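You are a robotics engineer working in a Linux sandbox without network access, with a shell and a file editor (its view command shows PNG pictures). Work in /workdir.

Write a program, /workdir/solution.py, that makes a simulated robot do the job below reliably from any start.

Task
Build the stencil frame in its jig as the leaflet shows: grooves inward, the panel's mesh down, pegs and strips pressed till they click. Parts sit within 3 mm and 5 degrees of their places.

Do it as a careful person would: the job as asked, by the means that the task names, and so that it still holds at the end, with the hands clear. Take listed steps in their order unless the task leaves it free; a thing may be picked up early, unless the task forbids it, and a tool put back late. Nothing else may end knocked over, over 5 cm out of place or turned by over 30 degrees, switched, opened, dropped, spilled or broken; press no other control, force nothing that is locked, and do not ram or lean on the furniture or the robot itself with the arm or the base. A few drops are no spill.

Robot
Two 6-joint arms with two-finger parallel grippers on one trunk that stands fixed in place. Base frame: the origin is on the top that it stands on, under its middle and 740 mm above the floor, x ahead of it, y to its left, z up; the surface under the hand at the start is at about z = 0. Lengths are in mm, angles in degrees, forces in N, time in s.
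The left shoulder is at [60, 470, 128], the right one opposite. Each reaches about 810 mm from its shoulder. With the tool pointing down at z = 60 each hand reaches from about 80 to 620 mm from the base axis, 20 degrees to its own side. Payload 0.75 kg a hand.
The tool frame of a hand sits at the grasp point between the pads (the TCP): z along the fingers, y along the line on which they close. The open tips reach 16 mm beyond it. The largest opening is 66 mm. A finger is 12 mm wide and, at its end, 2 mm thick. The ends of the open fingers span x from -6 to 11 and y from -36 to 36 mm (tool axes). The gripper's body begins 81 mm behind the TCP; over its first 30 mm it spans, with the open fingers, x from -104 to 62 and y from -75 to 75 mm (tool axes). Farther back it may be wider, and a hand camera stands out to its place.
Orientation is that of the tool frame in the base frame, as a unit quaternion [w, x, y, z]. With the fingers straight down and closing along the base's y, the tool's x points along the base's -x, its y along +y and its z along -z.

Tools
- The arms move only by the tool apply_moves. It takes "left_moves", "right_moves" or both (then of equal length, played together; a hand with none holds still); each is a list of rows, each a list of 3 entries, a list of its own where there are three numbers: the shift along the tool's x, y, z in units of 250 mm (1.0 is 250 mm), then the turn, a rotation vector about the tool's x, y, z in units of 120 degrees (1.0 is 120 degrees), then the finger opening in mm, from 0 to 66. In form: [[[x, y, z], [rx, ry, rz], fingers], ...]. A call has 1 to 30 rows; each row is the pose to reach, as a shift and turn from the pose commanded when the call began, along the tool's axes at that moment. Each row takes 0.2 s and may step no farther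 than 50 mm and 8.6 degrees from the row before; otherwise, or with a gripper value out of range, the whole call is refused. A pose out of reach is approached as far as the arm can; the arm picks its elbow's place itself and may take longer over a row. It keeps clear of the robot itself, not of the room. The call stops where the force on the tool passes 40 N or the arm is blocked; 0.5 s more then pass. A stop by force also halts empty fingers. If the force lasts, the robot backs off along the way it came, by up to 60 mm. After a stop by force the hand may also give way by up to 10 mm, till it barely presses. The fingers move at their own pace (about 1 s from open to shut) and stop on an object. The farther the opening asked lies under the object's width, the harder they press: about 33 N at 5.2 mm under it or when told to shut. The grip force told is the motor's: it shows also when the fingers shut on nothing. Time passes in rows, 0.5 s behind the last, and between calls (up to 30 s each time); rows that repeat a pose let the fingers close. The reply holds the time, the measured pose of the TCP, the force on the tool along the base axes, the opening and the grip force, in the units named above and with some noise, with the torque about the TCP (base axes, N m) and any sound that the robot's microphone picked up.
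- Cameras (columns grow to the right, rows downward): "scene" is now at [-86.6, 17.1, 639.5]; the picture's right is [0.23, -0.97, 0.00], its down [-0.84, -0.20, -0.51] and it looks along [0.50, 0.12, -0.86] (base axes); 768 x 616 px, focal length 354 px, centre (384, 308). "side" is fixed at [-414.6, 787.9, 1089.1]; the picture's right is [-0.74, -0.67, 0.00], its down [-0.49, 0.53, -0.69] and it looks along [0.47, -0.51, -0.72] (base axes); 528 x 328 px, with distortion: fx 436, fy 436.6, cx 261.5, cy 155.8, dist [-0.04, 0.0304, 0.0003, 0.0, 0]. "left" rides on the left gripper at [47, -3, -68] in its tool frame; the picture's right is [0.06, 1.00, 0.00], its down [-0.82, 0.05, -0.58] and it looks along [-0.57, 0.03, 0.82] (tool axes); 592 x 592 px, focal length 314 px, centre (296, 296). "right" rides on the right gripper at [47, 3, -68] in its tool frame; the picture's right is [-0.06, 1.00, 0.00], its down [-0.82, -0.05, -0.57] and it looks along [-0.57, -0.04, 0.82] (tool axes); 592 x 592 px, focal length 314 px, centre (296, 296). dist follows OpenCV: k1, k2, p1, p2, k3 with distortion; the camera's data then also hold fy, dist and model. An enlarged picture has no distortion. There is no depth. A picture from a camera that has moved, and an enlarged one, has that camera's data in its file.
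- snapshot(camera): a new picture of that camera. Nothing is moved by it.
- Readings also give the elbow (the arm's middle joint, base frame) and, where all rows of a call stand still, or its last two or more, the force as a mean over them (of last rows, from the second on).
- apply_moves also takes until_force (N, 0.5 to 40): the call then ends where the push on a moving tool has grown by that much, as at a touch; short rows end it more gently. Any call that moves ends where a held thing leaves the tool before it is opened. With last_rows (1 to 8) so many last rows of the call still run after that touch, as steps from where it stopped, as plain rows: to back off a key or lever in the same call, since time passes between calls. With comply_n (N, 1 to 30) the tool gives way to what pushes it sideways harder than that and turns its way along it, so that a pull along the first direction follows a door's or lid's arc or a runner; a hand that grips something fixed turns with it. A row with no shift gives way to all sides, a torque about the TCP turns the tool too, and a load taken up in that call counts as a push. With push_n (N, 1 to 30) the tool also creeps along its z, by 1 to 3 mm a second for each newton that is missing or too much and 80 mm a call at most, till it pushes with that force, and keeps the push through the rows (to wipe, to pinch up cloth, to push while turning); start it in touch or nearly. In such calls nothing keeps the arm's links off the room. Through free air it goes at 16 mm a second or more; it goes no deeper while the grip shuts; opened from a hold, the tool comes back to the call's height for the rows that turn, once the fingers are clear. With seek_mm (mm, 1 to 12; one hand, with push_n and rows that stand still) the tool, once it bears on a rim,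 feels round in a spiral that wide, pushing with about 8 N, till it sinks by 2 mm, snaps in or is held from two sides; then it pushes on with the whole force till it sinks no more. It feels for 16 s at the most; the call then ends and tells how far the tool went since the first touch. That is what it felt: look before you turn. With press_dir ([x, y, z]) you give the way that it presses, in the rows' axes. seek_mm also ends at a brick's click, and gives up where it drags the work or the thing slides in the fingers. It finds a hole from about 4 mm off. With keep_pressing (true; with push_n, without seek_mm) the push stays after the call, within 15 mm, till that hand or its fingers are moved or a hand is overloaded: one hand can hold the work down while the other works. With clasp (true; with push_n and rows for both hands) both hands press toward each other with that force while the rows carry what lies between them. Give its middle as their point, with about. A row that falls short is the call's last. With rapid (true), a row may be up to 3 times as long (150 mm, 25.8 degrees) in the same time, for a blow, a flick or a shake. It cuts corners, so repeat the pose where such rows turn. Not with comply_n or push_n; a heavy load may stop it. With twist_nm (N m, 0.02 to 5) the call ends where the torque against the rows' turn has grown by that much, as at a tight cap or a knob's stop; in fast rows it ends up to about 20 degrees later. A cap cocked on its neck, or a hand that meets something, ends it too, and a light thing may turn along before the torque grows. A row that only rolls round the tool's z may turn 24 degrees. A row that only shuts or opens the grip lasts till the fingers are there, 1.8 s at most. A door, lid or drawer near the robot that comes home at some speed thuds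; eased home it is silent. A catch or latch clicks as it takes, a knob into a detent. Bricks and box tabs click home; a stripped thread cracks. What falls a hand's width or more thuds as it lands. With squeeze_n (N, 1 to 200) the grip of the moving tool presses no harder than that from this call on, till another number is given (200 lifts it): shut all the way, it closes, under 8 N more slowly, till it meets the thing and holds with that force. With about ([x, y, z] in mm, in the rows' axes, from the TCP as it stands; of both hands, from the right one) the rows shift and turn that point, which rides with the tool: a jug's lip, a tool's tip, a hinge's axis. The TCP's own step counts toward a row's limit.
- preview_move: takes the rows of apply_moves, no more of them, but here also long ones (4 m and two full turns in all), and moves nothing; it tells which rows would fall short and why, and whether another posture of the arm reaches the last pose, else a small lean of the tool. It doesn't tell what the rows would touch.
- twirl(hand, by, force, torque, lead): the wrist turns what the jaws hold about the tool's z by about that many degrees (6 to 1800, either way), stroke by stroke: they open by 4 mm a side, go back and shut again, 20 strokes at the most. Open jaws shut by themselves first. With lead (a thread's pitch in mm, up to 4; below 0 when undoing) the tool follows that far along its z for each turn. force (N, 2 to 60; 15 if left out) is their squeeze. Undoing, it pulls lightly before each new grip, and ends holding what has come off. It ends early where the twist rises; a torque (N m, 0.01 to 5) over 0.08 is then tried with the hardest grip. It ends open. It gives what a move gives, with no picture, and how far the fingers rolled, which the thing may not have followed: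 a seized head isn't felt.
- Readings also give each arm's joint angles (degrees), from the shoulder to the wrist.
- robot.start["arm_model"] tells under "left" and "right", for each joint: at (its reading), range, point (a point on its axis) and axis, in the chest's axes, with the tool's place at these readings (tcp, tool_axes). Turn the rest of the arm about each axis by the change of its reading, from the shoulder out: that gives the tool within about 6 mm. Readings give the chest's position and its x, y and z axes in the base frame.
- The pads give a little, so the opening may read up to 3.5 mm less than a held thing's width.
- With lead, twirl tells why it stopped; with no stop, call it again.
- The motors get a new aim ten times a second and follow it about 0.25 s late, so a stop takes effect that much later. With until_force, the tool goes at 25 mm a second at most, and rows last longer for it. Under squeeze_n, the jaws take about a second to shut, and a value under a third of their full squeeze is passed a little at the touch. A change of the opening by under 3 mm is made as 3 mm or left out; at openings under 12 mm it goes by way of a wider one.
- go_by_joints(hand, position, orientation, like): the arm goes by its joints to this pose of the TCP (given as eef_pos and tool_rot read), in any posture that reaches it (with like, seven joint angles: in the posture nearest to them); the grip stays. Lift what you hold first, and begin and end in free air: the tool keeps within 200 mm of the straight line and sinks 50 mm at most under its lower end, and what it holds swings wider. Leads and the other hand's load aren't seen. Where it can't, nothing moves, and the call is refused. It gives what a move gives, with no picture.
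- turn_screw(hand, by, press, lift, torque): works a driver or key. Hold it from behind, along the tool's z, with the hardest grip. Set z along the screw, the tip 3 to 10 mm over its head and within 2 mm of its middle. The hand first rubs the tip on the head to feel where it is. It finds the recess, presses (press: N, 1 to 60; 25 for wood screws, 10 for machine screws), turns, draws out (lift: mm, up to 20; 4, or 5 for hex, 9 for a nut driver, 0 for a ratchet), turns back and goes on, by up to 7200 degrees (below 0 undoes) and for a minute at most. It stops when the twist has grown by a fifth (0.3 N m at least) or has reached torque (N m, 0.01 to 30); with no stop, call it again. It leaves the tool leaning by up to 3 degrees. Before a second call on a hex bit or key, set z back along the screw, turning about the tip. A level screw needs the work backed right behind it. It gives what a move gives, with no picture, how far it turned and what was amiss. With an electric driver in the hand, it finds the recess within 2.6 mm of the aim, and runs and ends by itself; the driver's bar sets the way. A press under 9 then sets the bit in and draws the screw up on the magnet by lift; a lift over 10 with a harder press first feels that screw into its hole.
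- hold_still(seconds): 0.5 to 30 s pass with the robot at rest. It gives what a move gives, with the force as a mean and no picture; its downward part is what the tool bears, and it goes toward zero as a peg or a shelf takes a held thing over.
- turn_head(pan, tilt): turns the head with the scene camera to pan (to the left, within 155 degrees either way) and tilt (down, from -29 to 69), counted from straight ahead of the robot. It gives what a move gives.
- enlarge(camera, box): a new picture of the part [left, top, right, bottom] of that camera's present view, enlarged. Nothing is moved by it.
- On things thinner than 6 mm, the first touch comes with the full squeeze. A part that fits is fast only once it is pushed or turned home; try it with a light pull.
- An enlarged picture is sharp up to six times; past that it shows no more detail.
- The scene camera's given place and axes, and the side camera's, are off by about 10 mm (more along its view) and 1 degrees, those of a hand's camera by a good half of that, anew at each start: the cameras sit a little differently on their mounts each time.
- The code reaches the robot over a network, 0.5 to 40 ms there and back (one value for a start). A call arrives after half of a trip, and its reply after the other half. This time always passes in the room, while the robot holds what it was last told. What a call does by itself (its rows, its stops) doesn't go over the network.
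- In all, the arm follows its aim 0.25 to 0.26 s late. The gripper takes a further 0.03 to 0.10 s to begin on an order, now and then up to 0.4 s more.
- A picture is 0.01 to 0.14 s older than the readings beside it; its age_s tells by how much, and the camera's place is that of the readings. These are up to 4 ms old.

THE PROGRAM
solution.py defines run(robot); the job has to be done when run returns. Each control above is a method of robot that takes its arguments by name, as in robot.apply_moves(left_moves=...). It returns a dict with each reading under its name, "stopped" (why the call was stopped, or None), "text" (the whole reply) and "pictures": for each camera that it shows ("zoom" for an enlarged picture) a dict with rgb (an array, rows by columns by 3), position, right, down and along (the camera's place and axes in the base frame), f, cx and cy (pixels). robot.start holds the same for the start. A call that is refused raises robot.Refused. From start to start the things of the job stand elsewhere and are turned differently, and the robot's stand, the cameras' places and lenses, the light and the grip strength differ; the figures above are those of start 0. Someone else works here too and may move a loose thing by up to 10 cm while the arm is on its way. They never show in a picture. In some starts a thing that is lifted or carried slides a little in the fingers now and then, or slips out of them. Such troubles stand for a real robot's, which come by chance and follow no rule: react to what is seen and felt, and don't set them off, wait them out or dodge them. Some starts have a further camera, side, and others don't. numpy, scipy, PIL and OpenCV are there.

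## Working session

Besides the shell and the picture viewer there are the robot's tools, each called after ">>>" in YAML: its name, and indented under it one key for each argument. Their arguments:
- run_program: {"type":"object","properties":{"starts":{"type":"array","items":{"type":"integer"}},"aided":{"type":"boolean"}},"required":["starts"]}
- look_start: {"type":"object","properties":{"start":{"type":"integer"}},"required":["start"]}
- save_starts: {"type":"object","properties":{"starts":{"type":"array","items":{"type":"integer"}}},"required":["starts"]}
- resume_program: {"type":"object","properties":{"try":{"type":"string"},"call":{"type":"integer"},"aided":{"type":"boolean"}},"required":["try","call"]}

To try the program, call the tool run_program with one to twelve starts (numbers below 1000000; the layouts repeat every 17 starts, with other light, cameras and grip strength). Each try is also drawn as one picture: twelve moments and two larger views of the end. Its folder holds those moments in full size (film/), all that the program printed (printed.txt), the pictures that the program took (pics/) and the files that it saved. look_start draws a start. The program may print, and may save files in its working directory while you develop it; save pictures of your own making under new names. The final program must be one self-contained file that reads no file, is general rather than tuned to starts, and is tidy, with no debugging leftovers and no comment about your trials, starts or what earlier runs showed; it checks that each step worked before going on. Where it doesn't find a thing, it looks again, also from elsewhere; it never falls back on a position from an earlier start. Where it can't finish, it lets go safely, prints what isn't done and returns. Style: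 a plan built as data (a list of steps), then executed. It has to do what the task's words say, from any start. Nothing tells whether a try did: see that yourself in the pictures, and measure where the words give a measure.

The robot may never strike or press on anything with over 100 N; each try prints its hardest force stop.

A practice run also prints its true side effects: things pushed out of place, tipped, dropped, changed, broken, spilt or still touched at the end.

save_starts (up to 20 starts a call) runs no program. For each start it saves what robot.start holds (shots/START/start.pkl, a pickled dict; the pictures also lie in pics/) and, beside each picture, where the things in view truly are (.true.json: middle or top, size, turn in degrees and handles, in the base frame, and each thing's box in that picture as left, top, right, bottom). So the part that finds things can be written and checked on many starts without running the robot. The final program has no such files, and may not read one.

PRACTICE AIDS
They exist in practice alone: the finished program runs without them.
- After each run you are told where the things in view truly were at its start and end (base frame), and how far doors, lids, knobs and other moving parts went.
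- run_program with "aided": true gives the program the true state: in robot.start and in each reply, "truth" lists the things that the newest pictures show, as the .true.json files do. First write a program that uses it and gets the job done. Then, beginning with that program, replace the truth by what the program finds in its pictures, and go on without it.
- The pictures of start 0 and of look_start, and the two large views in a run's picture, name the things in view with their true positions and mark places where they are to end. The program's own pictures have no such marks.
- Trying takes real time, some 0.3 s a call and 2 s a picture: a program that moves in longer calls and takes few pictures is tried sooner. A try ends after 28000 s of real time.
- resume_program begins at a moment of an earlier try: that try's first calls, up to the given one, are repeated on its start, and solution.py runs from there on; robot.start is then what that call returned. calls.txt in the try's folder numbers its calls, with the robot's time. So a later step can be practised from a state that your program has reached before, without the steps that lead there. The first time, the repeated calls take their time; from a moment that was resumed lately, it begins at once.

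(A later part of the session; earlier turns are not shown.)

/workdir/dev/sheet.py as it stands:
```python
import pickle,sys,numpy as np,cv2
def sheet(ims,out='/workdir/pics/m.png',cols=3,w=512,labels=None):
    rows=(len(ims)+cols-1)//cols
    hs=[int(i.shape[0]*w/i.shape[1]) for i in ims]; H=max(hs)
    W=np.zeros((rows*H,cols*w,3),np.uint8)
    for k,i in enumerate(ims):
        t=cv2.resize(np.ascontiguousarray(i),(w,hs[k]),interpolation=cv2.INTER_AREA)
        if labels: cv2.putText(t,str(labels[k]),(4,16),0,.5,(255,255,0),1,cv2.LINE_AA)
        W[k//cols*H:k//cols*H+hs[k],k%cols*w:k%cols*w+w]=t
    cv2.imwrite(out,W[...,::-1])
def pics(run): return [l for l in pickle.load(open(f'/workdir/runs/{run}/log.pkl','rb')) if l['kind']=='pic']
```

View /workdir/pics/m.png

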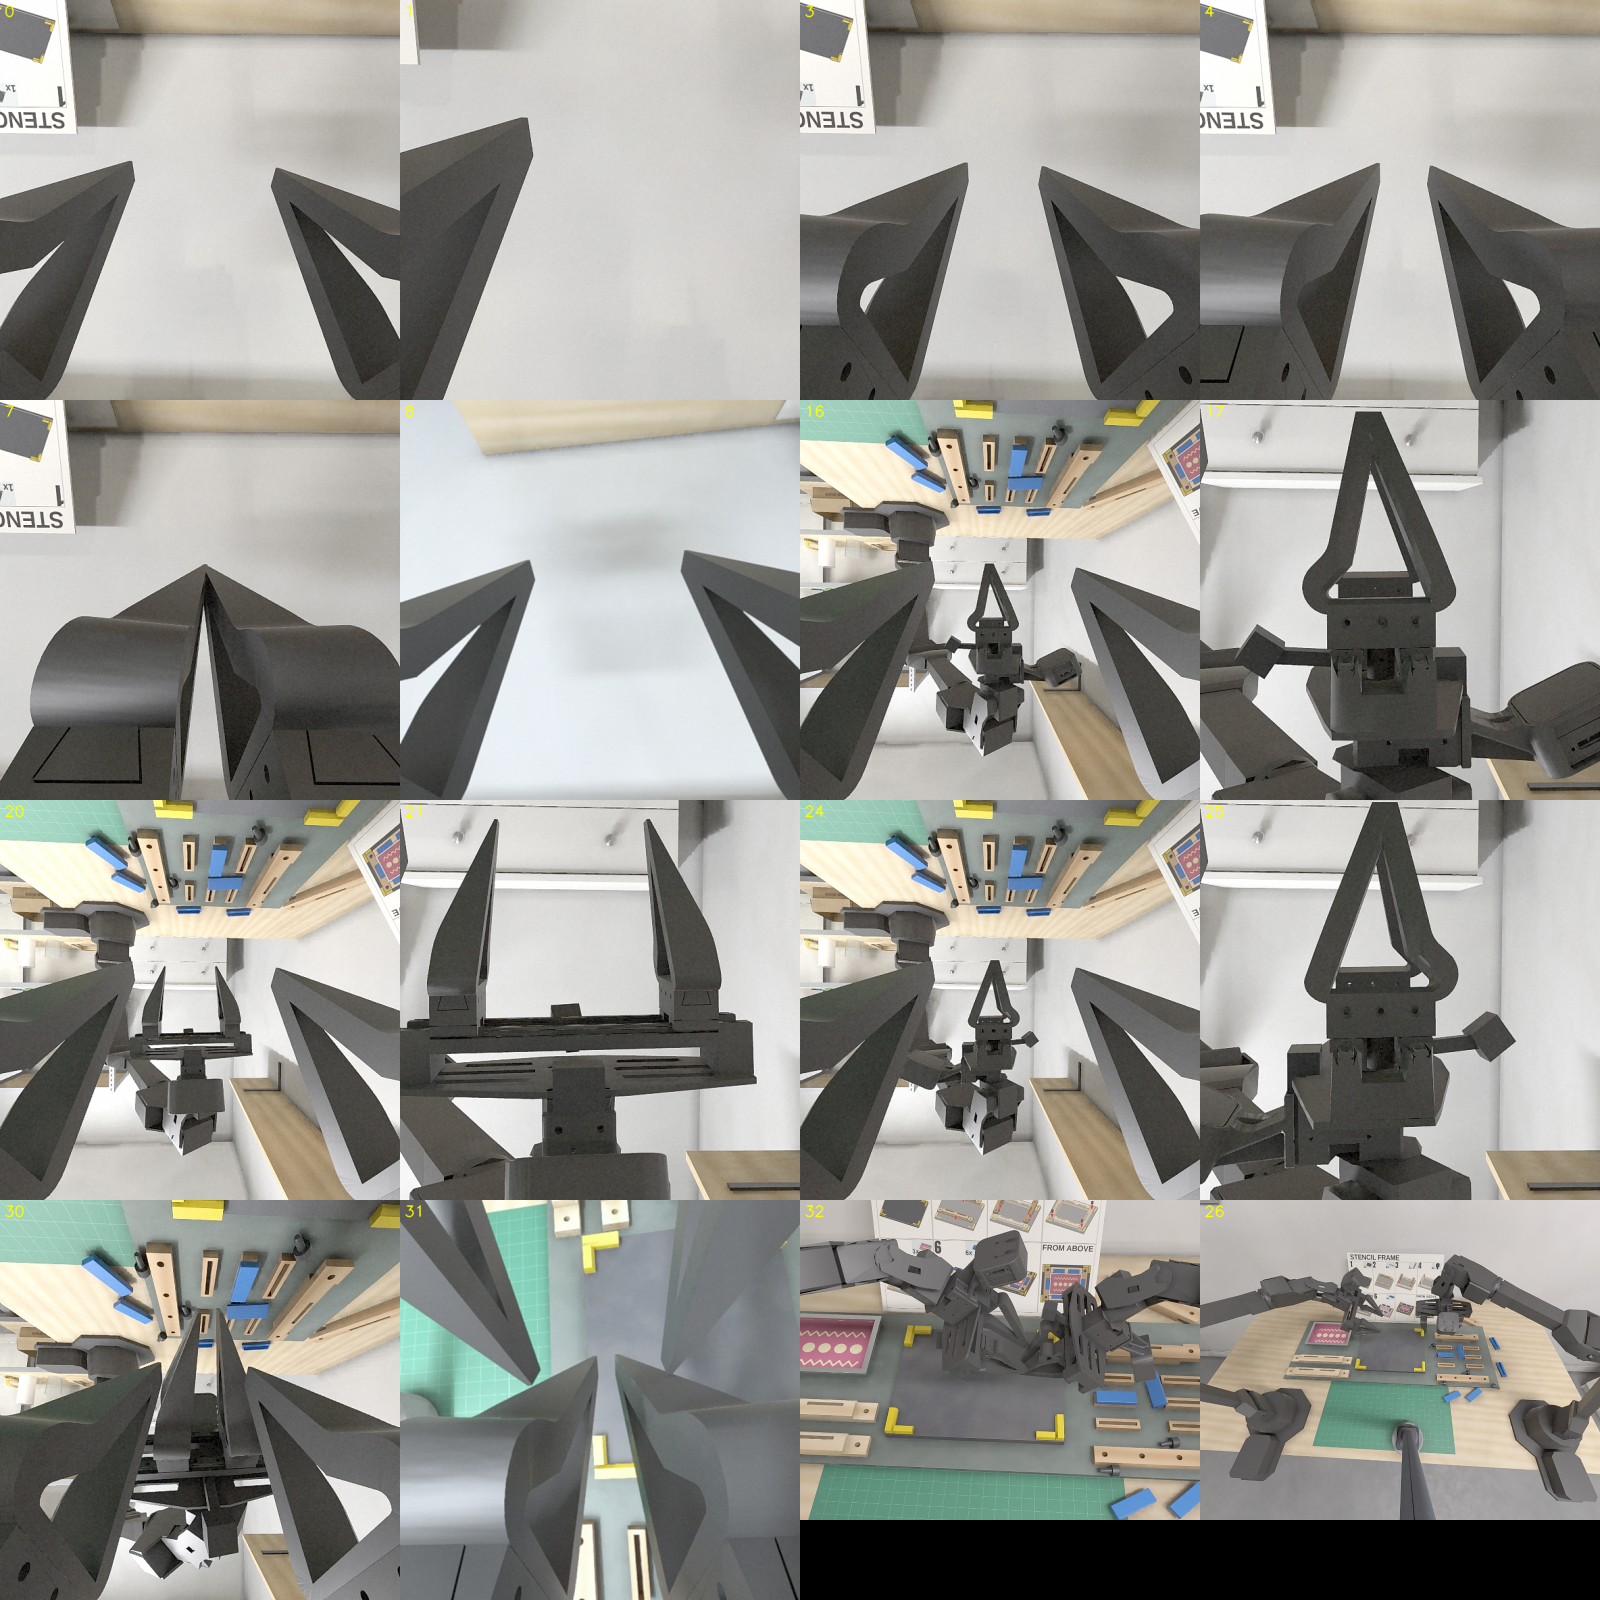

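```bash
mkdir -p /workdir/src; cd /workdir; cat > src/a_math.py <<'E'
# ---------------------------------------------------------------- poses

def turn(vec):
    """Rotation matrix of a rotation vector in degrees."""
    return cv2.Rodrigues(np.radians(np.asarray(vec, float)))[0]


def turn_vec(rot):
    """Rotation vector, in degrees, of a rotation matrix."""
    return Rotation.from_matrix(rot).as_rotvec(degrees=True)


def rot_x(angle):
    c, s = math.cos(math.radians(angle)), math.sin(math.radians(angle))
    return np.array([[1, 0, 0], [0, c, -s], [0, s, c]])


def rot_y(angle):
    c, s = math.cos(math.radians(angle)), math.sin(math.radians(angle))
    return np.array([[c, 0, s], [0, 1, 0], [-s, 0, c]])


def rot_z(angle):
    c, s = math.cos(math.radians(angle)), math.sin(math.radians(angle))
    return np.array([[c, -s, 0], [s, c, 0], [0, 0, 1]])


def pose(rot=None, at=(0, 0, 0)):
    out = np.eye(4)
    out[:3, 3] = at
    if rot is not None:
        out[:3, :3] = rot
    return out


def inverse(p):
    return pose(p[:3, :3].T, -p[:3, :3].T @ p[:3, 3])


def carry(p, points):
    """Points of the frame p, expressed in the frame that p is given in."""
    return np.asarray(points, float) @ p[:3, :3].T + p[:3, 3]


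def shifted(p, by):
    return pose(p[:3, :3], p[:3, 3] + by)


def nudged(p, step):
    """p shifted by step[:3] and turned about its own origin by step[3:], both in the outer axes."""
    return pose(turn(step[3:6]) @ p[:3, :3], p[:3, 3] + step[:3])


def gap(a, b):
    """The step for which nudged(a, step) is b."""
    return np.r_[b[:3, 3] - a[:3, 3], turn_vec(b[:3, :3] @ a[:3, :3].T)]


def unit(v):
    v = np.asarray(v, float)
    return v / np.maximum(np.linalg.norm(v, axis=-1, keepdims=True), 1e-12)


def angle_between(a, b):
    return math.degrees(math.acos(np.clip(unit(a) @ unit(b), -1, 1)))


def least_turn(a, b):
    """The smallest rotation that takes direction a to direction b."""
    axis = np.cross(a, b)
    if np.linalg.norm(axis) < 1e-9:
        axis = np.cross(a, [0.6, 0.8, 0.1])
    return turn(unit(axis) * angle_between(a, b))


def wrapped(angle):
    return (angle + 180) % 360 - 180


norm = np.linalg.norm
UP = np.array([0., 0., 1.])
DOWN = np.diag([-1., 1., -1.])
E
cat > src/b_shape.py <<'E'
# ---------------------------------------------------------------- solid models

class Solid:
    """A convex body between two outlines that have equally many corners."""

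    def __init__(self, low, high, bevel=0.0, edged=True):
        low, high = np.array(low, float), np.array(high, float)
        self.corners = np.vstack([low, high])
        self.bevel = bevel
        planes = ConvexHull(self.corners).equations
        self.planes = planes[np.unique(planes.round(5) + 0.0, axis=0, return_index=True)[1]]
        rims = [(o[i - 1], o[i]) for o in (low, high) for i in range(len(o))]
        self.edges = rims + list(zip(low, high)) if edged else []


def outline(x0, x1, y0, y1, z):
    return [(x0, y0, z), (x1, y0, z), (x1, y1, z), (x0, y1, z)]


def block(x0, x1, y0, y1, z0, z1, **how):
    return Solid(outline(x0, x1, y0, y1, z0), outline(x0, x1, y0, y1, z1), **how)


def drum(x, y, radius, z0, z1, top_radius=None):
    ring = np.array([(math.cos(a), math.sin(a), 0) for a in np.arange(12) * math.pi / 6])
    return Solid(ring * radius + (x, y, z0), ring * (top_radius or radius) + (x, y, z1), edged=False)


def rim(x, y, z, radius, up, outward=1, bevel=0.0, count=40):
    """Edge samples of a circular rim; up and outward tell on which sides of it the air is."""
    a = np.arange(count) * 2 * math.pi / count
    out = np.c_[np.cos(a), np.sin(a), 0 * a]
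    air = unit(out * outward + up * UP)
    centre = out * radius + (x, y, z) - air * bevel * math.sqrt(2)
    return np.c_[centre, np.cross(UP, out), air, np.tile([math.sqrt(.5), bevel, 0], (count, 1))]


def flank(radius, z0, z1, count=10):
    """Edge samples of the two outlines of a cylinder about the z axis."""
    return np.array([(0, 0, z, 0, 0, 1, 0, 0, 0, 1, radius, side)
                     for side in (1, -1) for z in np.linspace(z0, z1, count)])


class Shape:
    """A union of solids, less some hollows, with samples along its edges.

    An edge sample is a row: point, tangent, direction into the air, cosine of
    half the angle that the material fills, radius of the rounding, side.
    """

    def __init__(self, solids, hollows=(), round_edges=(), colour=None, step=2.0):
        self.solids, self.hollows, self.colour = list(solids), list(hollows), colour
        most = max(len(s.planes) for s in self.solids)
        self.planes = np.array([np.resize(s.planes, (most, 4)) for s in self.solids])
        corners = np.vstack([s.corners for s in self.solids])
        self.low, self.high = corners.min(0), corners.max(0)
        self.centre, self.radius = (self.low + self.high) / 2, norm(self.high - self.low) / 2
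        self.box = np.array(list(itertools.product(*zip(self.low, self.high))))
        self.corners = corners
        self.edges = np.vstack([self._straight_edges(step)] + list(round_edges))

    def _filled(self, points):
        def within(solids):
            return np.any([(points @ s.planes[:, :3].T + s.planes[:, 3]).max(-1) < 1e-6 for s in solids], axis=0)
        return within(self.solids) & ~within(self.hollows) if self.hollows else within(self.solids)

    def _straight_edges(self, step):
        rows = []
        for solid in self.solids + self.hollows:
            for a, b in solid.edges:
                length = norm(b - a) - 2 * solid.bevel - 1.0
                count = int(length / step + 0.37) + 1
                if length > 0.5:
                    along = ((np.arange(count) + 0.5) / count - 0.5) * length
                    rows += [np.r_[(a + b) / 2 + s * unit(b - a), unit(b - a), solid.bevel] for s in along]
        if not rows:
            return np.zeros((0, 12))
        rows = np.array(rows)
        point, tangent, bevel = rows[:, :3], rows[:, 3:6], rows[:, 6]
        u = unit(np.cross(tangent, np.eye(3)[np.abs(tangent).argmin(1)]))
        a = (np.arange(24) + 0.5) * math.pi / 12
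        ring = u[:, None] * np.cos(a)[:, None] + np.cross(tangent, u)[:, None] * np.sin(a)[:, None]
        filled = self._filled(point[:, None] + 0.1 * ring)
        share = filled.sum(1)
        air = -unit((ring * filled[..., None]).sum(1))
        rows = np.c_[point - air * bevel[:, None] * math.sqrt(2), tangent, air,
                     np.cos(share * math.pi / 24), bevel, 0 * bevel]
        rows = rows[(share > 1) & (share < 23) & (np.abs(share - 12) > 1)]
        return rows[np.sort(np.unique(rows[:, :3].round(2), axis=0, return_index=True)[1])]

    def distance(self, points):
        """A lower bound of each point's distance from the shape; below 0 inside."""
        return (self.planes[..., :3] @ points.T + self.planes[..., 3:]).max(1).min(0)

    def hides(self, points, eye, grow):
        """Which points the shape, grown by so many mm, hides from the eye."""
        start = self.planes[..., :3] @ points.T + self.planes[..., 3:] - grow
        end = (self.planes[..., :3] @ eye + self.planes[..., 3] - grow)[..., None]
        cut = start / np.where(np.abs(start - end) < 1e-9, 1e-9, start - end)
        enter = np.where(start > 0, np.where(end > 0, 2, cut), 0).max(1)
        leave = np.where((end > 0) & (start <= 0), cut, 1).min(1)
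        return (enter < leave).any(0)
E
cat > src/d_fit.py <<'E'
# ---------------------------------------------------------------- fitting models to pictures

class View:
    """A picture, and the pose of its camera in the frame that things are fitted in."""

    def __init__(self, picture, camera=None):
        self.rgb = picture['rgb']
        self.f, self.centre = picture['f'], np.array([picture['cx'], picture['cy']]) - 0.5
        self.size = np.array(self.rgb.shape[1::-1])
        axes = np.c_[picture['right'], picture['down'], picture['along']]
        self.told = pose(Rotation.from_matrix(axes).as_matrix(), picture['position'])
        self.camera = self.told if camera is None else camera
        self.image = cv2.GaussianBlur(self.rgb.astype(np.float32), (0, 0), 0.8)

    def project(self, local):
        """Pixels of points that are given in the camera's axes."""
        return local[..., :2] / np.maximum(local[..., 2:], 1.0) * self.f + self.centre

    def pixels(self, points):
        return self.project(carry(inverse(self.camera), points))

    def on_level(self, pixel, z):
        """The point at height z that a pixel shows."""
        ray = self.camera[:3, :3] @ np.r_[(np.asarray(pixel) - self.centre) / self.f, 1]
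        return self.camera[:3, 3] + ray * (z - self.camera[2, 3]) / ray[2]

    def sample(self, pixels):
        pixels = pixels.astype(np.float32)
        return cv2.remap(self.image, pixels[..., 0], pixels[..., 1], cv2.INTER_LINEAR, borderMode=cv2.BORDER_REPLICATE)


def ramp(value, low, high):
    return np.clip((value - low) / (high - low), 0, 1)


def likeness(colour, rgb):
    """How well pixels match a material, from 0 to 1."""
    r, g, b = np.moveaxis(rgb, -1, 0) + 6.0
    if colour == 'blue':
        return ramp(b / r, 1.45, 1.9) * ramp(b / g, 1.15, 1.35)
    if colour == 'yellow':
        return ramp(g / b, 1.7, 2.4) * ramp(g / r, 0.68, 0.76)
    if colour == 'wood':
        return ramp(r / b, 1.08, 1.25) * ramp(r / g, 1.0, 1.06) * ramp(g / b, 0.95, 1.05)
    if colour == 'pink':
        return ramp(r / g, 1.5, 1.8) * ramp(b / g, 0.95, 1.15)
    if colour == 'black':
        return ramp(g + r, 260, 160) * ramp(np.maximum(b, r) / g, 1.5, 1.3)
    return np.ones_like(r)


class Trace:
    """The edges that a shape should show in a view, and the picture's edges near each of them."""

    def __init__(self, view, shape, seen, others, reach, most=220):
        self.view = view
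        edges, eye = shape.edges, inverse(seen)[:3, 3]
        tangent, air, fill, bevel, side = edges[:, 3:6], edges[:, 6:9], edges[:, 9], edges[:, 10], edges[:, 11]
        sight = eye - edges[:, :3]
        across = np.cross(tangent, unit(sight))
        foreshort = norm(across, axis=1)
        across = unit(across)
        toward = np.cross(across, tangent)
        facing = (toward * air).sum(1)
        across *= np.where(side != 0, side, np.where((across * air).sum(1) < 0, -1, 1))[:, None]
        contour = np.abs(facing) < fill
        lean = np.clip(bevel / np.maximum(norm(sight, axis=1) * foreshort, 1e-6), 0, 0.9)[:, None]
        point = edges[:, :3] + bevel[:, None] * (across * np.sqrt(1 - lean ** 2) + toward * lean)
        local = carry(seen, point)
        pixel = view.project(local)
        ok = (contour | ((facing > fill) & (bevel == 0))) & (foreshort > 0.3) & (local[:, 2] > 15)
        index = np.flatnonzero(ok & ((pixel > 4) & (pixel < view.size - 5)).all(1))
        index = index[np.linspace(0, len(index) - 1, min(len(index), 2 * most)).astype(int)]
        index = index[~shape.hides(point[index], eye, -0.3 - 0.2 * min(bevel.max(), 1.5))]
        self.expected = len(index)
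        for other, other_seen, margin in others:
            back = inverse(other_seen)
            there = carry(back, local[index])
            ray = unit(there - back[:3, 3])
            if len(index) and norm(np.cross(ray, other.centre - back[:3, 3]), axis=1).min() < other.radius + margin:
                index = index[~other.hides(there, back[:3, 3], margin)]
        self.open_share = len(index) / max(self.expected, 1)
        index = index[np.linspace(0, len(index) - 1, min(len(index), most)).astype(int)]
        self.index, self.point, self.contour = index, point[index], contour[index]
        self.count = len(index)
        if self.count:
            pixel = pixel[index]
            along = unit(view.project(carry(seen, self.point + 0.1 * tangent[index])) - pixel)
            normal = np.c_[along[:, 1], -along[:, 0]]
            outward = view.project(carry(seen, self.point + 0.1 * across[index])) - pixel
            self.normal = normal * np.sign((normal * outward).sum(1))[:, None]
            self.pixel, self.scale = pixel, view.f / norm(local[index], axis=1)
            self._search(shape.colour, along, reach)

    def _search(self, colour, along, reach):
        """Up to three edges of the picture across each sample, with their merits."""
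        span = max(reach * np.median(self.scale), 3.5)
        pitch = max(1.0, span / 22)
        half = int(span / pitch) + 4
        steps = np.arange(-half, half + 1) * pitch
        grid = self.pixel[:, None] + self.normal[:, None] * steps[:, None]
        line = sum(self.view.sample(grid + along[:, None] * s) for s in (-2, 0, 2)) / 3
        level = np.log(line + 14)
        slope = norm(level[:, 2:] - level[:, :-2], axis=2)
        like = likeness(colour, line)
        before, here, after = slope[:, 1:-3], slope[:, 2:-2], slope[:, 3:-1]
        inner, outer = np.maximum(like[:, :-6], like[:, 1:-5]), np.minimum(like[:, 6:], like[:, 5:-1])
        merit = here ** 2 / (here ** 2 + 0.08 ** 2) * (0.7 + 0.3 * ramp(here, 0, 0.5))
        merit *= 0.03 + np.where(self.contour[:, None], inner, np.maximum(inner, outer))
        if colour in ('blue', 'yellow'):
            merit *= np.where(self.contour[:, None], 1 - 0.6 * outer, 1)
        merit *= (here >= before) & (here > after)
        best = np.argsort(-merit, axis=1)[:, :3]
        rows = np.arange(self.count)[:, None]
        fine = 0.5 * (before - after) / np.minimum(before - 2 * here + after, -1e-6)
        self.offset = steps[3:-3][best] + np.clip(fine[rows, best], -0.5, 0.5) * pitch
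        self.merit = merit[rows, best]

    def moved(self, seen):
        """How far, in pixels, each sample moves across its edge if the shape is seen so."""
        return ((self.view.project(carry(seen, self.point)) - self.pixel) * self.normal).sum(1)

    def match(self, moved, spread):
        """Residual, weight and support of each sample for a tolerance in mm."""
        sigma = np.maximum(spread * self.scale, 0.6)[:, None]
        miss = self.offset - moved[:, None]
        belief = self.merit * np.exp(-0.5 * (miss / sigma) ** 2)
        total = belief.sum(1)
        return (belief * miss).sum(1) / (total + 1e-9), total / (total + 0.15) / sigma[:, 0] ** 2, belief.max(1)


def solve(layout, sigma, reach, finest=0.2, start=None, prior=None):
    """Finds the parameters for which the edges of some shapes lie on those of the pictures.

    layout(x) lists (view, shape, pose of the shape in the camera, others that may hide it);
    sigma is how far each parameter is expected from 0; prior(x) gives further residuals.
    Returns the parameters, their covariance and each entry's share of edges found.
    """
    sigma = np.asarray(sigma, float)
    x = np.zeros(len(sigma)) if start is None else np.array(start, float)
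    probes = np.diag(np.minimum(sigma, 0.05))
    spread, normal = max(reach / 2, finest), np.diag(sigma ** -2.0)
    for last in itertools.count():
        traces = [Trace(*entry, reach=2.5 * spread) for entry in layout(x)]
        live = [i for i, t in enumerate(traces) if t.count]
        if not live:
            return x, np.diag(sigma ** 2), traces
        tried = [layout(x + d) for d in probes]
        slopes = [np.array([traces[i].moved(t[i][2]) for t in tried]).T / probes.diagonal() for i in live]
        if prior is not None:
            rest = prior(x)
            bend = np.array([prior(x + d) - rest for d in probes]).T / probes.diagonal()
        step = np.zeros(len(x))
        for _ in range(5):
            normal, pull = np.diag(sigma ** -2.0), -(x + step) / sigma ** 2
            if prior is not None:
                normal, pull = normal + bend.T @ bend, pull - bend.T @ (rest + bend @ step)
            for i, slope in zip(live, slopes):
                miss, weight, _ = traces[i].match(slope @ step, spread)
                weight = weight * max(0.5, min(spread, 4.0))
                normal, pull = normal + slope.T @ (slope * weight[:, None]), pull + slope.T @ (weight * miss)
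            step += np.linalg.solve(normal, pull)
        x = x + step
        if spread <= finest:
            break
        spread = max(spread * 0.6, finest)
    traces = [Trace(*entry, reach=1.5) for entry in layout(x)]
    return x, np.linalg.inv(normal), traces


def support(traces, spread=0.4):
    """The share of the expected edges that the pictures show."""
    found = [t.match(np.zeros(t.count), spread)[2] for t in traces if t.count]
    return float(np.concatenate(found).mean()) if found else 0.0
E
cat > src/0_head.py <<'E'
import itertools
import math

import cv2
import numpy as np
from scipy.spatial import ConvexHull
from scipy.spatial.transform import Rotation
E
cat > dev/load.py <<'E'
import glob,pickle,sys,time,json,os
_G=globals()
for _f in sorted(glob.glob('/workdir/src/*.py')): exec(compile(open(_f).read(),_f,'exec'),_G)
from sheet import sheet,pics
np.set_printoptions(precision=2,suppress=True,linewidth=170)
def draw(traces,k=1,gamma=.7,spread=.3):
    v=traces[0].view; im=(255*(v.rgb/255.)**gamma).astype(np.uint8)
    im=cv2.resize(im,None,fx=k,fy=k,interpolation=cv2.INTER_CUBIC)
    for t in traces:
        if not t.count or t.view is not v: continue
        s=t.match(np.zeros(t.count),spread)[2]
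        for p,q in zip(t.pixel,s): cv2.circle(im,tuple((((p+.5)*k-.5)*16).round().astype(int).tolist()),20,(0,255,0) if q>.3 else (255,0,0),-1,cv2.LINE_AA,4)
    return im
E
cat > dev/geom.py <<'E'
from load import *
import b_shape_dev
E
cat > dev/geomfit.py <<'E'
from load import *
def strip(g):
    a=g['cap']; zt=8.5
    return Shape([block(-34,34,-g['w'],g['w'],zt-a,zt,bevel=1.0),block(-g['tl'],g['tl'],-g['tw'],g['tw'],-g['bot']+g['ch'],zt-a),
       Solid(outline(-g['tl2'],g['tl2'],-g['tw2'],g['tw2'],-g['bot']),outline(-g['tl'],g['tl'],-g['tw'],g['tw'],-g['bot']+g['ch']))],colour='blue',step=1.5)
def peg(g):
    z=15-g['head']
    return Shape([drum(0,0,9,z,15),drum(0,0,g['r'],-13,z),drum(0,0,g['r2'],-15,-13,g['r'])],round_edges=[rim(0,0,15,g['R'],1,bevel=g['bev']),rim(0,0,z,g['R'],-1),flank(g['R'],z+.5,13),flank(g['r'],-12.5,z-.5),rim(0,0,-g['tip'],g['r2'],-1,count=16)],colour='black')
def longbar(g):
    u=g['u']; sl=[block(s*g['sx']-g['sl'],s*g['sx']+g['sl'],g['sy']-g['sw'],g['sy']+g['sw'],0,10) for s in(1,-1)]
    return Shape([block(-130,130,-17,17,-10,g['mid']),block(-u,u,-17,17,g['mid'],10-g['rd']),block(-u,u,-17,17-g['rw'],10-g['rd'],10)],sl,[rim(s*g['hx'],0,g['mid'],g['hr'],1,-1) for s in(1,-1)],colour='wood')
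def shortbar(g):
    u=g['u']; sl=[block(-g['sl'],g['sl'],g['sy']-g['sw'],g['sy']+g['sw'],0,10)]; e=g['e']; z=10-g['rd']
    return Shape([block(-u,u,-17,17,-10,g['mid']),block(-100,100,-17,17,g['mid'],z),block(-100,100,-17,17-g['rw'],z,10),block(e,100,17-g['rw'],17,z,10),block(-100,-e,17-g['rw'],17,z,10)],sl,[rim(s*g['hx'],0,10,g['hr'],1,-1) for s in(1,-1)],colour='wood')
def corners(g):
    S=[]
    for sx in(1,-1):
      for sy in (1,-1):
        m=np.array([sx,sy,1])
        def prof(i,o): return [(i,g['z0']),(o,g['z0']),(o,g['zt']),(i+g['cw'],g['zt']),(i,g['zt']-g['cd'])]
        S.append(Solid(*[np.array([(a,y,z) for a,z in prof(g['xi'],g['xo'])])*m for y in(g['y0'],g['y1'])]))
        S.append(Solid(*[np.array([(x,a,z) for a,z in prof(g['yi'],g['yo'])])*m for x in(g['x0'],g['x1'])]))
    return Shape(S,colour='yellow')
def panel(g):
    X,Y=g['X'],g['Y']; xi,yi=g['xi'],g['yi']; z=10-g['ft']; xo,yo=g['xo'],g['yo']
    S=[block(-X,X,yi,Y,z,10),block(-X,X,-Y,-yi,z,10),block(xi,X,-yi,yi,z,10),block(-X,-xi,-yi,yi,z,10),
       block(-xo,xo,yi,yo,-10,z),block(-xo,xo,-yo,-yi,-10,z),block(xi,xo,-yi,yi,-10,z),block(-xo,-xi,-yi,yi,-10,z),block(-xi,xi,-yi,yi,-10,-9)]
    return Shape(S)
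def fitgeom(make,g,free,views,P0,reach=8,sig=None,others=lambda v:[],rounds=4,poses=None):
    g=dict(g); out=[]
    seens=poses or [inverse(v.camera)@P0 for v in views]
    if not poses:
      sh=make(g)
      for i,v in enumerate(views):
        best=None
        for d in [(0,0)]+[(a*reach,b*reach) for a in(-1,0,1) for b in(-1,0,1) if a or b]:
            s0=seens[i]
            f=lambda x:[(v,sh,pose(turn(x[3:]),x[:3])@s0,others(v))]
            x,c,t=solve(f,[6,6,6,3,3,3],reach,start=[0,0,0,d[0]/2,d[1]/2,0])
            if best is None or support(t)>best[0]: best=(support(t),f(x)[0][2])
        seens[i]=best[1]
    for spread in [1,.6,.4,.3,.2,.15,.15,.12][:rounds+4]:
        sh=make(g); shs=[]
        for k in free:
            s2=make({**g,k:g[k]+.004})
            shs.append(s2)
        n=len(free); N=n+6*len(views); A=np.eye(N)*1e-2; b=np.zeros(N); trs=[]
        for i,v in enumerate(views):
            t=Trace(v,sh,seens[i],others(v),2.5*spread,most=2000); trs.append(t)
            if not t.count: continue
            J=np.zeros((t.count,N))
            for k,s2 in enumerate(shs):
                from scipy.spatial import cKDTree
                j=cKDTree(s2.edges).query(sh.edges[t.index])[1]; d=s2.edges[j]-sh.edges[t.index]
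                d[np.abs(d).max(1)>.02]=0
                J[:,k]=(((v.project(carry(seens[i],t.point+d[:,:3]))-t.pixel)*t.normal).sum(1)+d[:,10]*t.scale)/.004
            for k in range(6):
                d=np.zeros(6); d[k]=.01; J[:,n+6*i+k]=t.moved(nudged(seens[i],d))/.01
            m,w,_=t.match(np.zeros(t.count),spread); A+=J.T@(J*w[:,None]); b+=J.T@(w*m)
        x=np.linalg.solve(A,b)
        for k,a in enumerate(free): g[a]+=x[k]
        seens=[nudged(s,x[n+6*i:n+6*i+6]) for i,s in enumerate(seens)]
    sd=np.sqrt(np.diag(np.linalg.inv(A)))
    print({a:'%.2f+-%.2f'%(g[a],sd[k]) for k,a in enumerate(free)},[round(support([t]),2) for t in trs])
    return g,seens,trs
E
cat > /tmp/a.py <<'E'
import sys; sys.path.insert(0,'/workdir/dev')
from geomfit import *
P=pics('006_start2'); V=[View(p['pic']) for p in P]
ims=[]
g,s,t=fitgeom(strip,dict(cap=7,w=11.5,tl=28,tw=3,bot=8.5,ch=2,tl2=27,tw2=2),['cap','w','tl','tw','bot','ch','tl2','tw2'],[V[i] for i in(1,3,5)],pose(rot_z(12)@rot_x(180),[432,-396,8.5])); ims+=[draw([a]) for a in t]
g,s,t=fitgeom(longbar,dict(u=95.5,sx=45,sl=29,sy=6,sw=3.5,mid=0,rd=3,rw=4,hx=113,hr=4.5),['u','sx','sl','sy','sw','mid','rd','rw','hx','hr'],[V[i] for i in(30,32,34,36,31,33,35,37)],pose(rot_z(-90),[299,380,19])); ims+=[draw([a]) for a in t[:3]]
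g,s,t=fitgeom(shortbar,dict(u=65.5,e=70,sl=29,sy=6,sw=3.5,mid=0,rd=3,rw=4,hx=83,hr=4.5),['u','e','sl','sy','sw','mid','rd','rw','hx','hr'],[V[i] for i in(16,17,18,20,19,21)],pose(rot_z(-90),[448,-215,19])); ims+=[draw([a]) for a in t[1:4]]
sheet(ims)
E
time python3 /tmp/a.py
```

```text
{'cap': '8.00+-0.07', 'w': '11.41+-0.01', 'tl': '29.03+-0.07', 'tw': '2.26+-0.01', 'bot': '8.84+-0.10', 'ch': '0.97+-10.00', 'tl2': '28.99+-0.05', 'tw2': '2.18+-0.01'} [0.73, 0.66, 0.74]
{'u': '94.80+-0.05', 'sx': '44.67+-0.08', 'sl': '28.69+-0.06', 'sy': '5.72+-0.02', 'sw': '3.02+-0.01', 'mid': '0.04+-0.05', 'rd': '4.06+-0.05', 'rw': '4.13+-0.02', 'hx': '112.92+-0.03', 'hr': '4.39+-0.01'} [0.58, 0.79, 0.64, 0.53, 0.74, 0.84, 0.78, 0.77]
{'u': '65.37+-0.07', 'e': '70.99+-0.06', 'sl': '30.16+-0.09', 'sy': '4.82+-0.03', 'sw': '2.39+-0.02', 'mid': '0.24+-0.09', 'rd': '6.07+-0.06', 'rw': '4.78+-0.03', 'hx': '83.01+-0.04', 'hr': '4.13+-0.02'} [0.46, 0.84, 0.54, 0.93, 0.72, 0.9]
real	0m15.720s
user	0m17.466s
sys	0m0.403s
```

View /workdir/pics/m.png

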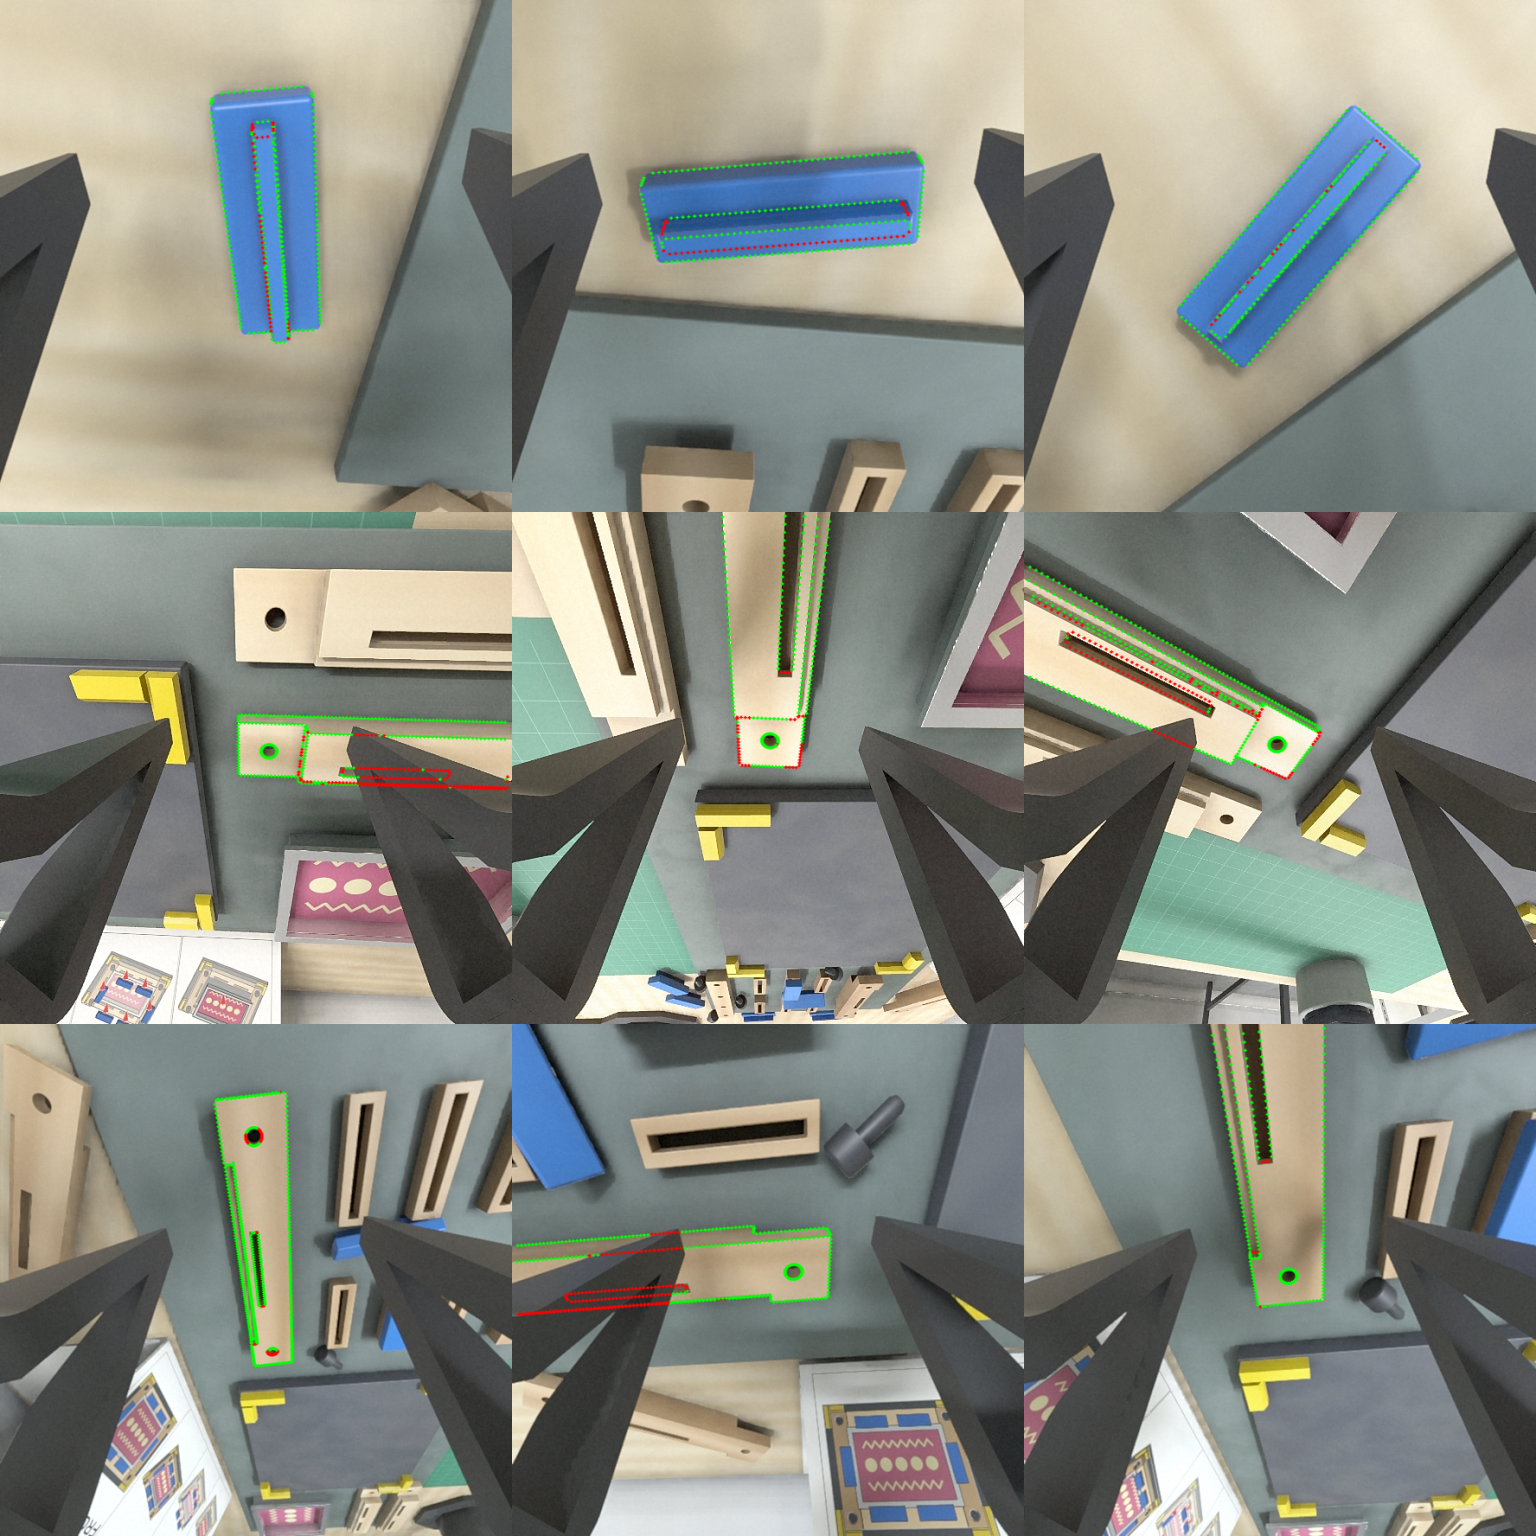

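```bash
cd /workdir; python3 - <<'E'
s=open('src/d_fit.py').read()
s=s.replace("""        level = np.log(line + 14)
        slope = norm(level[:, 2:] - level[:, :-2], axis=2)
""","""        slope = norm(line[:, 2:] - line[:, :-2], axis=2)
""")
s=s.replace("""        merit = here ** 2 / (here ** 2 + 0.08 ** 2) * (0.7 + 0.3 * ramp(here, 0, 0.5))
""","""        contrast = here / (line[:, 3:-3].mean(2) + 25)
        merit = contrast ** 2 / (contrast ** 2 + 0.06 ** 2) * (0.7 + 0.3 * ramp(contrast, 0, 0.5))
""")
s=s.replace("return ramp(r / b, 1.08, 1.25) * ramp(r / g, 1.0, 1.06) * ramp(g / b, 0.95, 1.05)","return np.maximum(ramp(r / b, 1.08, 1.25) * ramp(r / g, 1.0, 1.06) * ramp(g / b, 0.95, 1.05), ramp(r, 225, 245))")
open('src/d_fit.py','w').write(s)
E
cat > /tmp/a.py <<'E'
import sys; sys.path.insert(0,'/workdir/dev')
from geomfit import *
P=pics('006_start2'); V=[View(p['pic']) for p in P]
ims=[]
g,s,t=fitgeom(strip,dict(cap=8,w=11.5,tl=29,tw=2.25,bot=8.5,ch=.01,tl2=29,tw2=2.25),['cap','w','tl','tw','bot','tl2','tw2'],[V[i] for i in(1,3,5)],pose(rot_z(12)@rot_x(180),[432,-396,8.5]))
g,s,t=fitgeom(longbar,dict(u=95.5,sx=45,sl=30,sy=4.8,sw=2.6,mid=0,rd=6,rw=5,hx=113,hr=4.3),['u','sx','sl','sy','sw','mid','rd','rw','hx','hr'],[V[i] for i in(30,32,34,36,31,33,35,37)],pose(rot_z(-90),[299,380,19])); ims+=[draw([a]) for a in t[1:4]]
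g,s,t=fitgeom(shortbar,dict(u=65.5,e=71,sl=30,sy=4.8,sw=2.6,mid=0,rd=6,rw=5,hx=83,hr=4.3),['u','e','sl','sy','sw','mid','rd','rw','hx','hr'],[V[i] for i in(16,17,18,20,19,21)],pose(rot_z(-90),[448,-215,19]))
g,s,t=fitgeom(peg,dict(head=12,R=9,r=4,r2=3,bev=1.5,tip=15),['head','r','r2','bev','tip'],[V[i] for i in(11,13,15)],pose(rot_z(15)@rot_x(90),[262,-234,18])); ims+=[draw([a]) for a in t[:2]]
g,s,t=fitgeom(panel,dict(X=99.5,Y=69.5,xi=89.5,yi=59.5,ft=4,xo=94,yo=64),['xi','yi','ft','xo','yo'],[V[i] for i in(38,40,42,39,41,43)],pose(rot_z(-90),[440,380,19])); ims+=[draw([a]) for a in t[:2]]
VS=[View(p['pic']) for p in pics('007_start2')]
g,s,t=fitgeom(corners,dict(xi=131,xo=145,yi=101,yo=115,z0=21,zt=32,cw=4,cd=6,y0=70,y1=115,x0=100,x1=131),['xi','xo','yi','yo','z0','cw','cd','y0','y1','x0','x1'],[V[i] for i in(22,24,26,28,23,25,27,29,30,32)],pose(rot_z(-90),[370,80,0])); ims+=[draw([a]) for a in t[4:6]]
sheet(ims)
E
time python3 /tmp/a.py
```

```text
{'cap': '7.71+-0.08', 'w': '11.55+-0.01', 'tl': '29.66+-0.04', 'tw': '2.20+-0.01', 'bot': '8.22+-0.09', 'tl2': '29.69+-0.02', 'tw2': '2.25+-10.00'} [0.65, 0.57, 0.6]
{'u': '94.81+-0.05', 'sx': '45.12+-0.06', 'sl': '30.44+-0.05', 'sy': '5.03+-0.02', 'sw': '3.09+-0.01', 'mid': '-0.14+-0.05', 'rd': '5.03+-0.04', 'rw': '4.94+-0.02', 'hx': '112.97+-0.03', 'hr': '4.51+-0.01'} [0.6, 0.98, 0.92, 0.56, 0.77, 0.97, 0.91, 0.74]
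{'u': '65.26+-0.06', 'e': '71.02+-0.06', 'sl': '30.96+-0.08', 'sy': '4.85+-0.03', 'sw': '2.65+-0.02', 'mid': '0.28+-0.09', 'rd': '6.07+-0.06', 'rw': '4.82+-0.02', 'hx': '83.02+-0.03', 'hr': '4.27+-0.01'} [0.46, 0.93, 0.55, 0.93, 0.73, 0.93]
{'head': '12.05+-0.06', 'r': '3.88+-0.02', 'r2': '2.74+-0.11', 'bev': '2.13+-0.23', 'tip': '15.05+-0.09'} [0.86, 0.88, 0.81]
{'xi': '89.54+-0.03', 'yi': '59.28+-0.02', 'ft': '3.85+-0.08', 'xo': '95.24+-0.11', 'yo': '63.99+-0.06'} [0.42, 0.73, 0.73, 0.69, 0.87, 1.0]
{'xi': '133.01+-1.56', 'xo': '146.46+-1.72', 'yi': '102.93+-1.21', 'yo': '116.32+-1.37', 'z0': '22.82+-0.12', 'cw': '3.05+-0.04', 'cd': '4.28+-0.06', 'y0': '71.45+-0.84', 'y1': '116.28+-1.37', 'x0': '101.47+-1.20', 'x1': '132.21+-1.55'} [0.41, 0.41, 0.93, 0.26, 0.94, 0.92, 0.98, 0.95, 0.48, 0.28]
real	0m29.911s
user	0m33.542s
sys	0m0.475s
```

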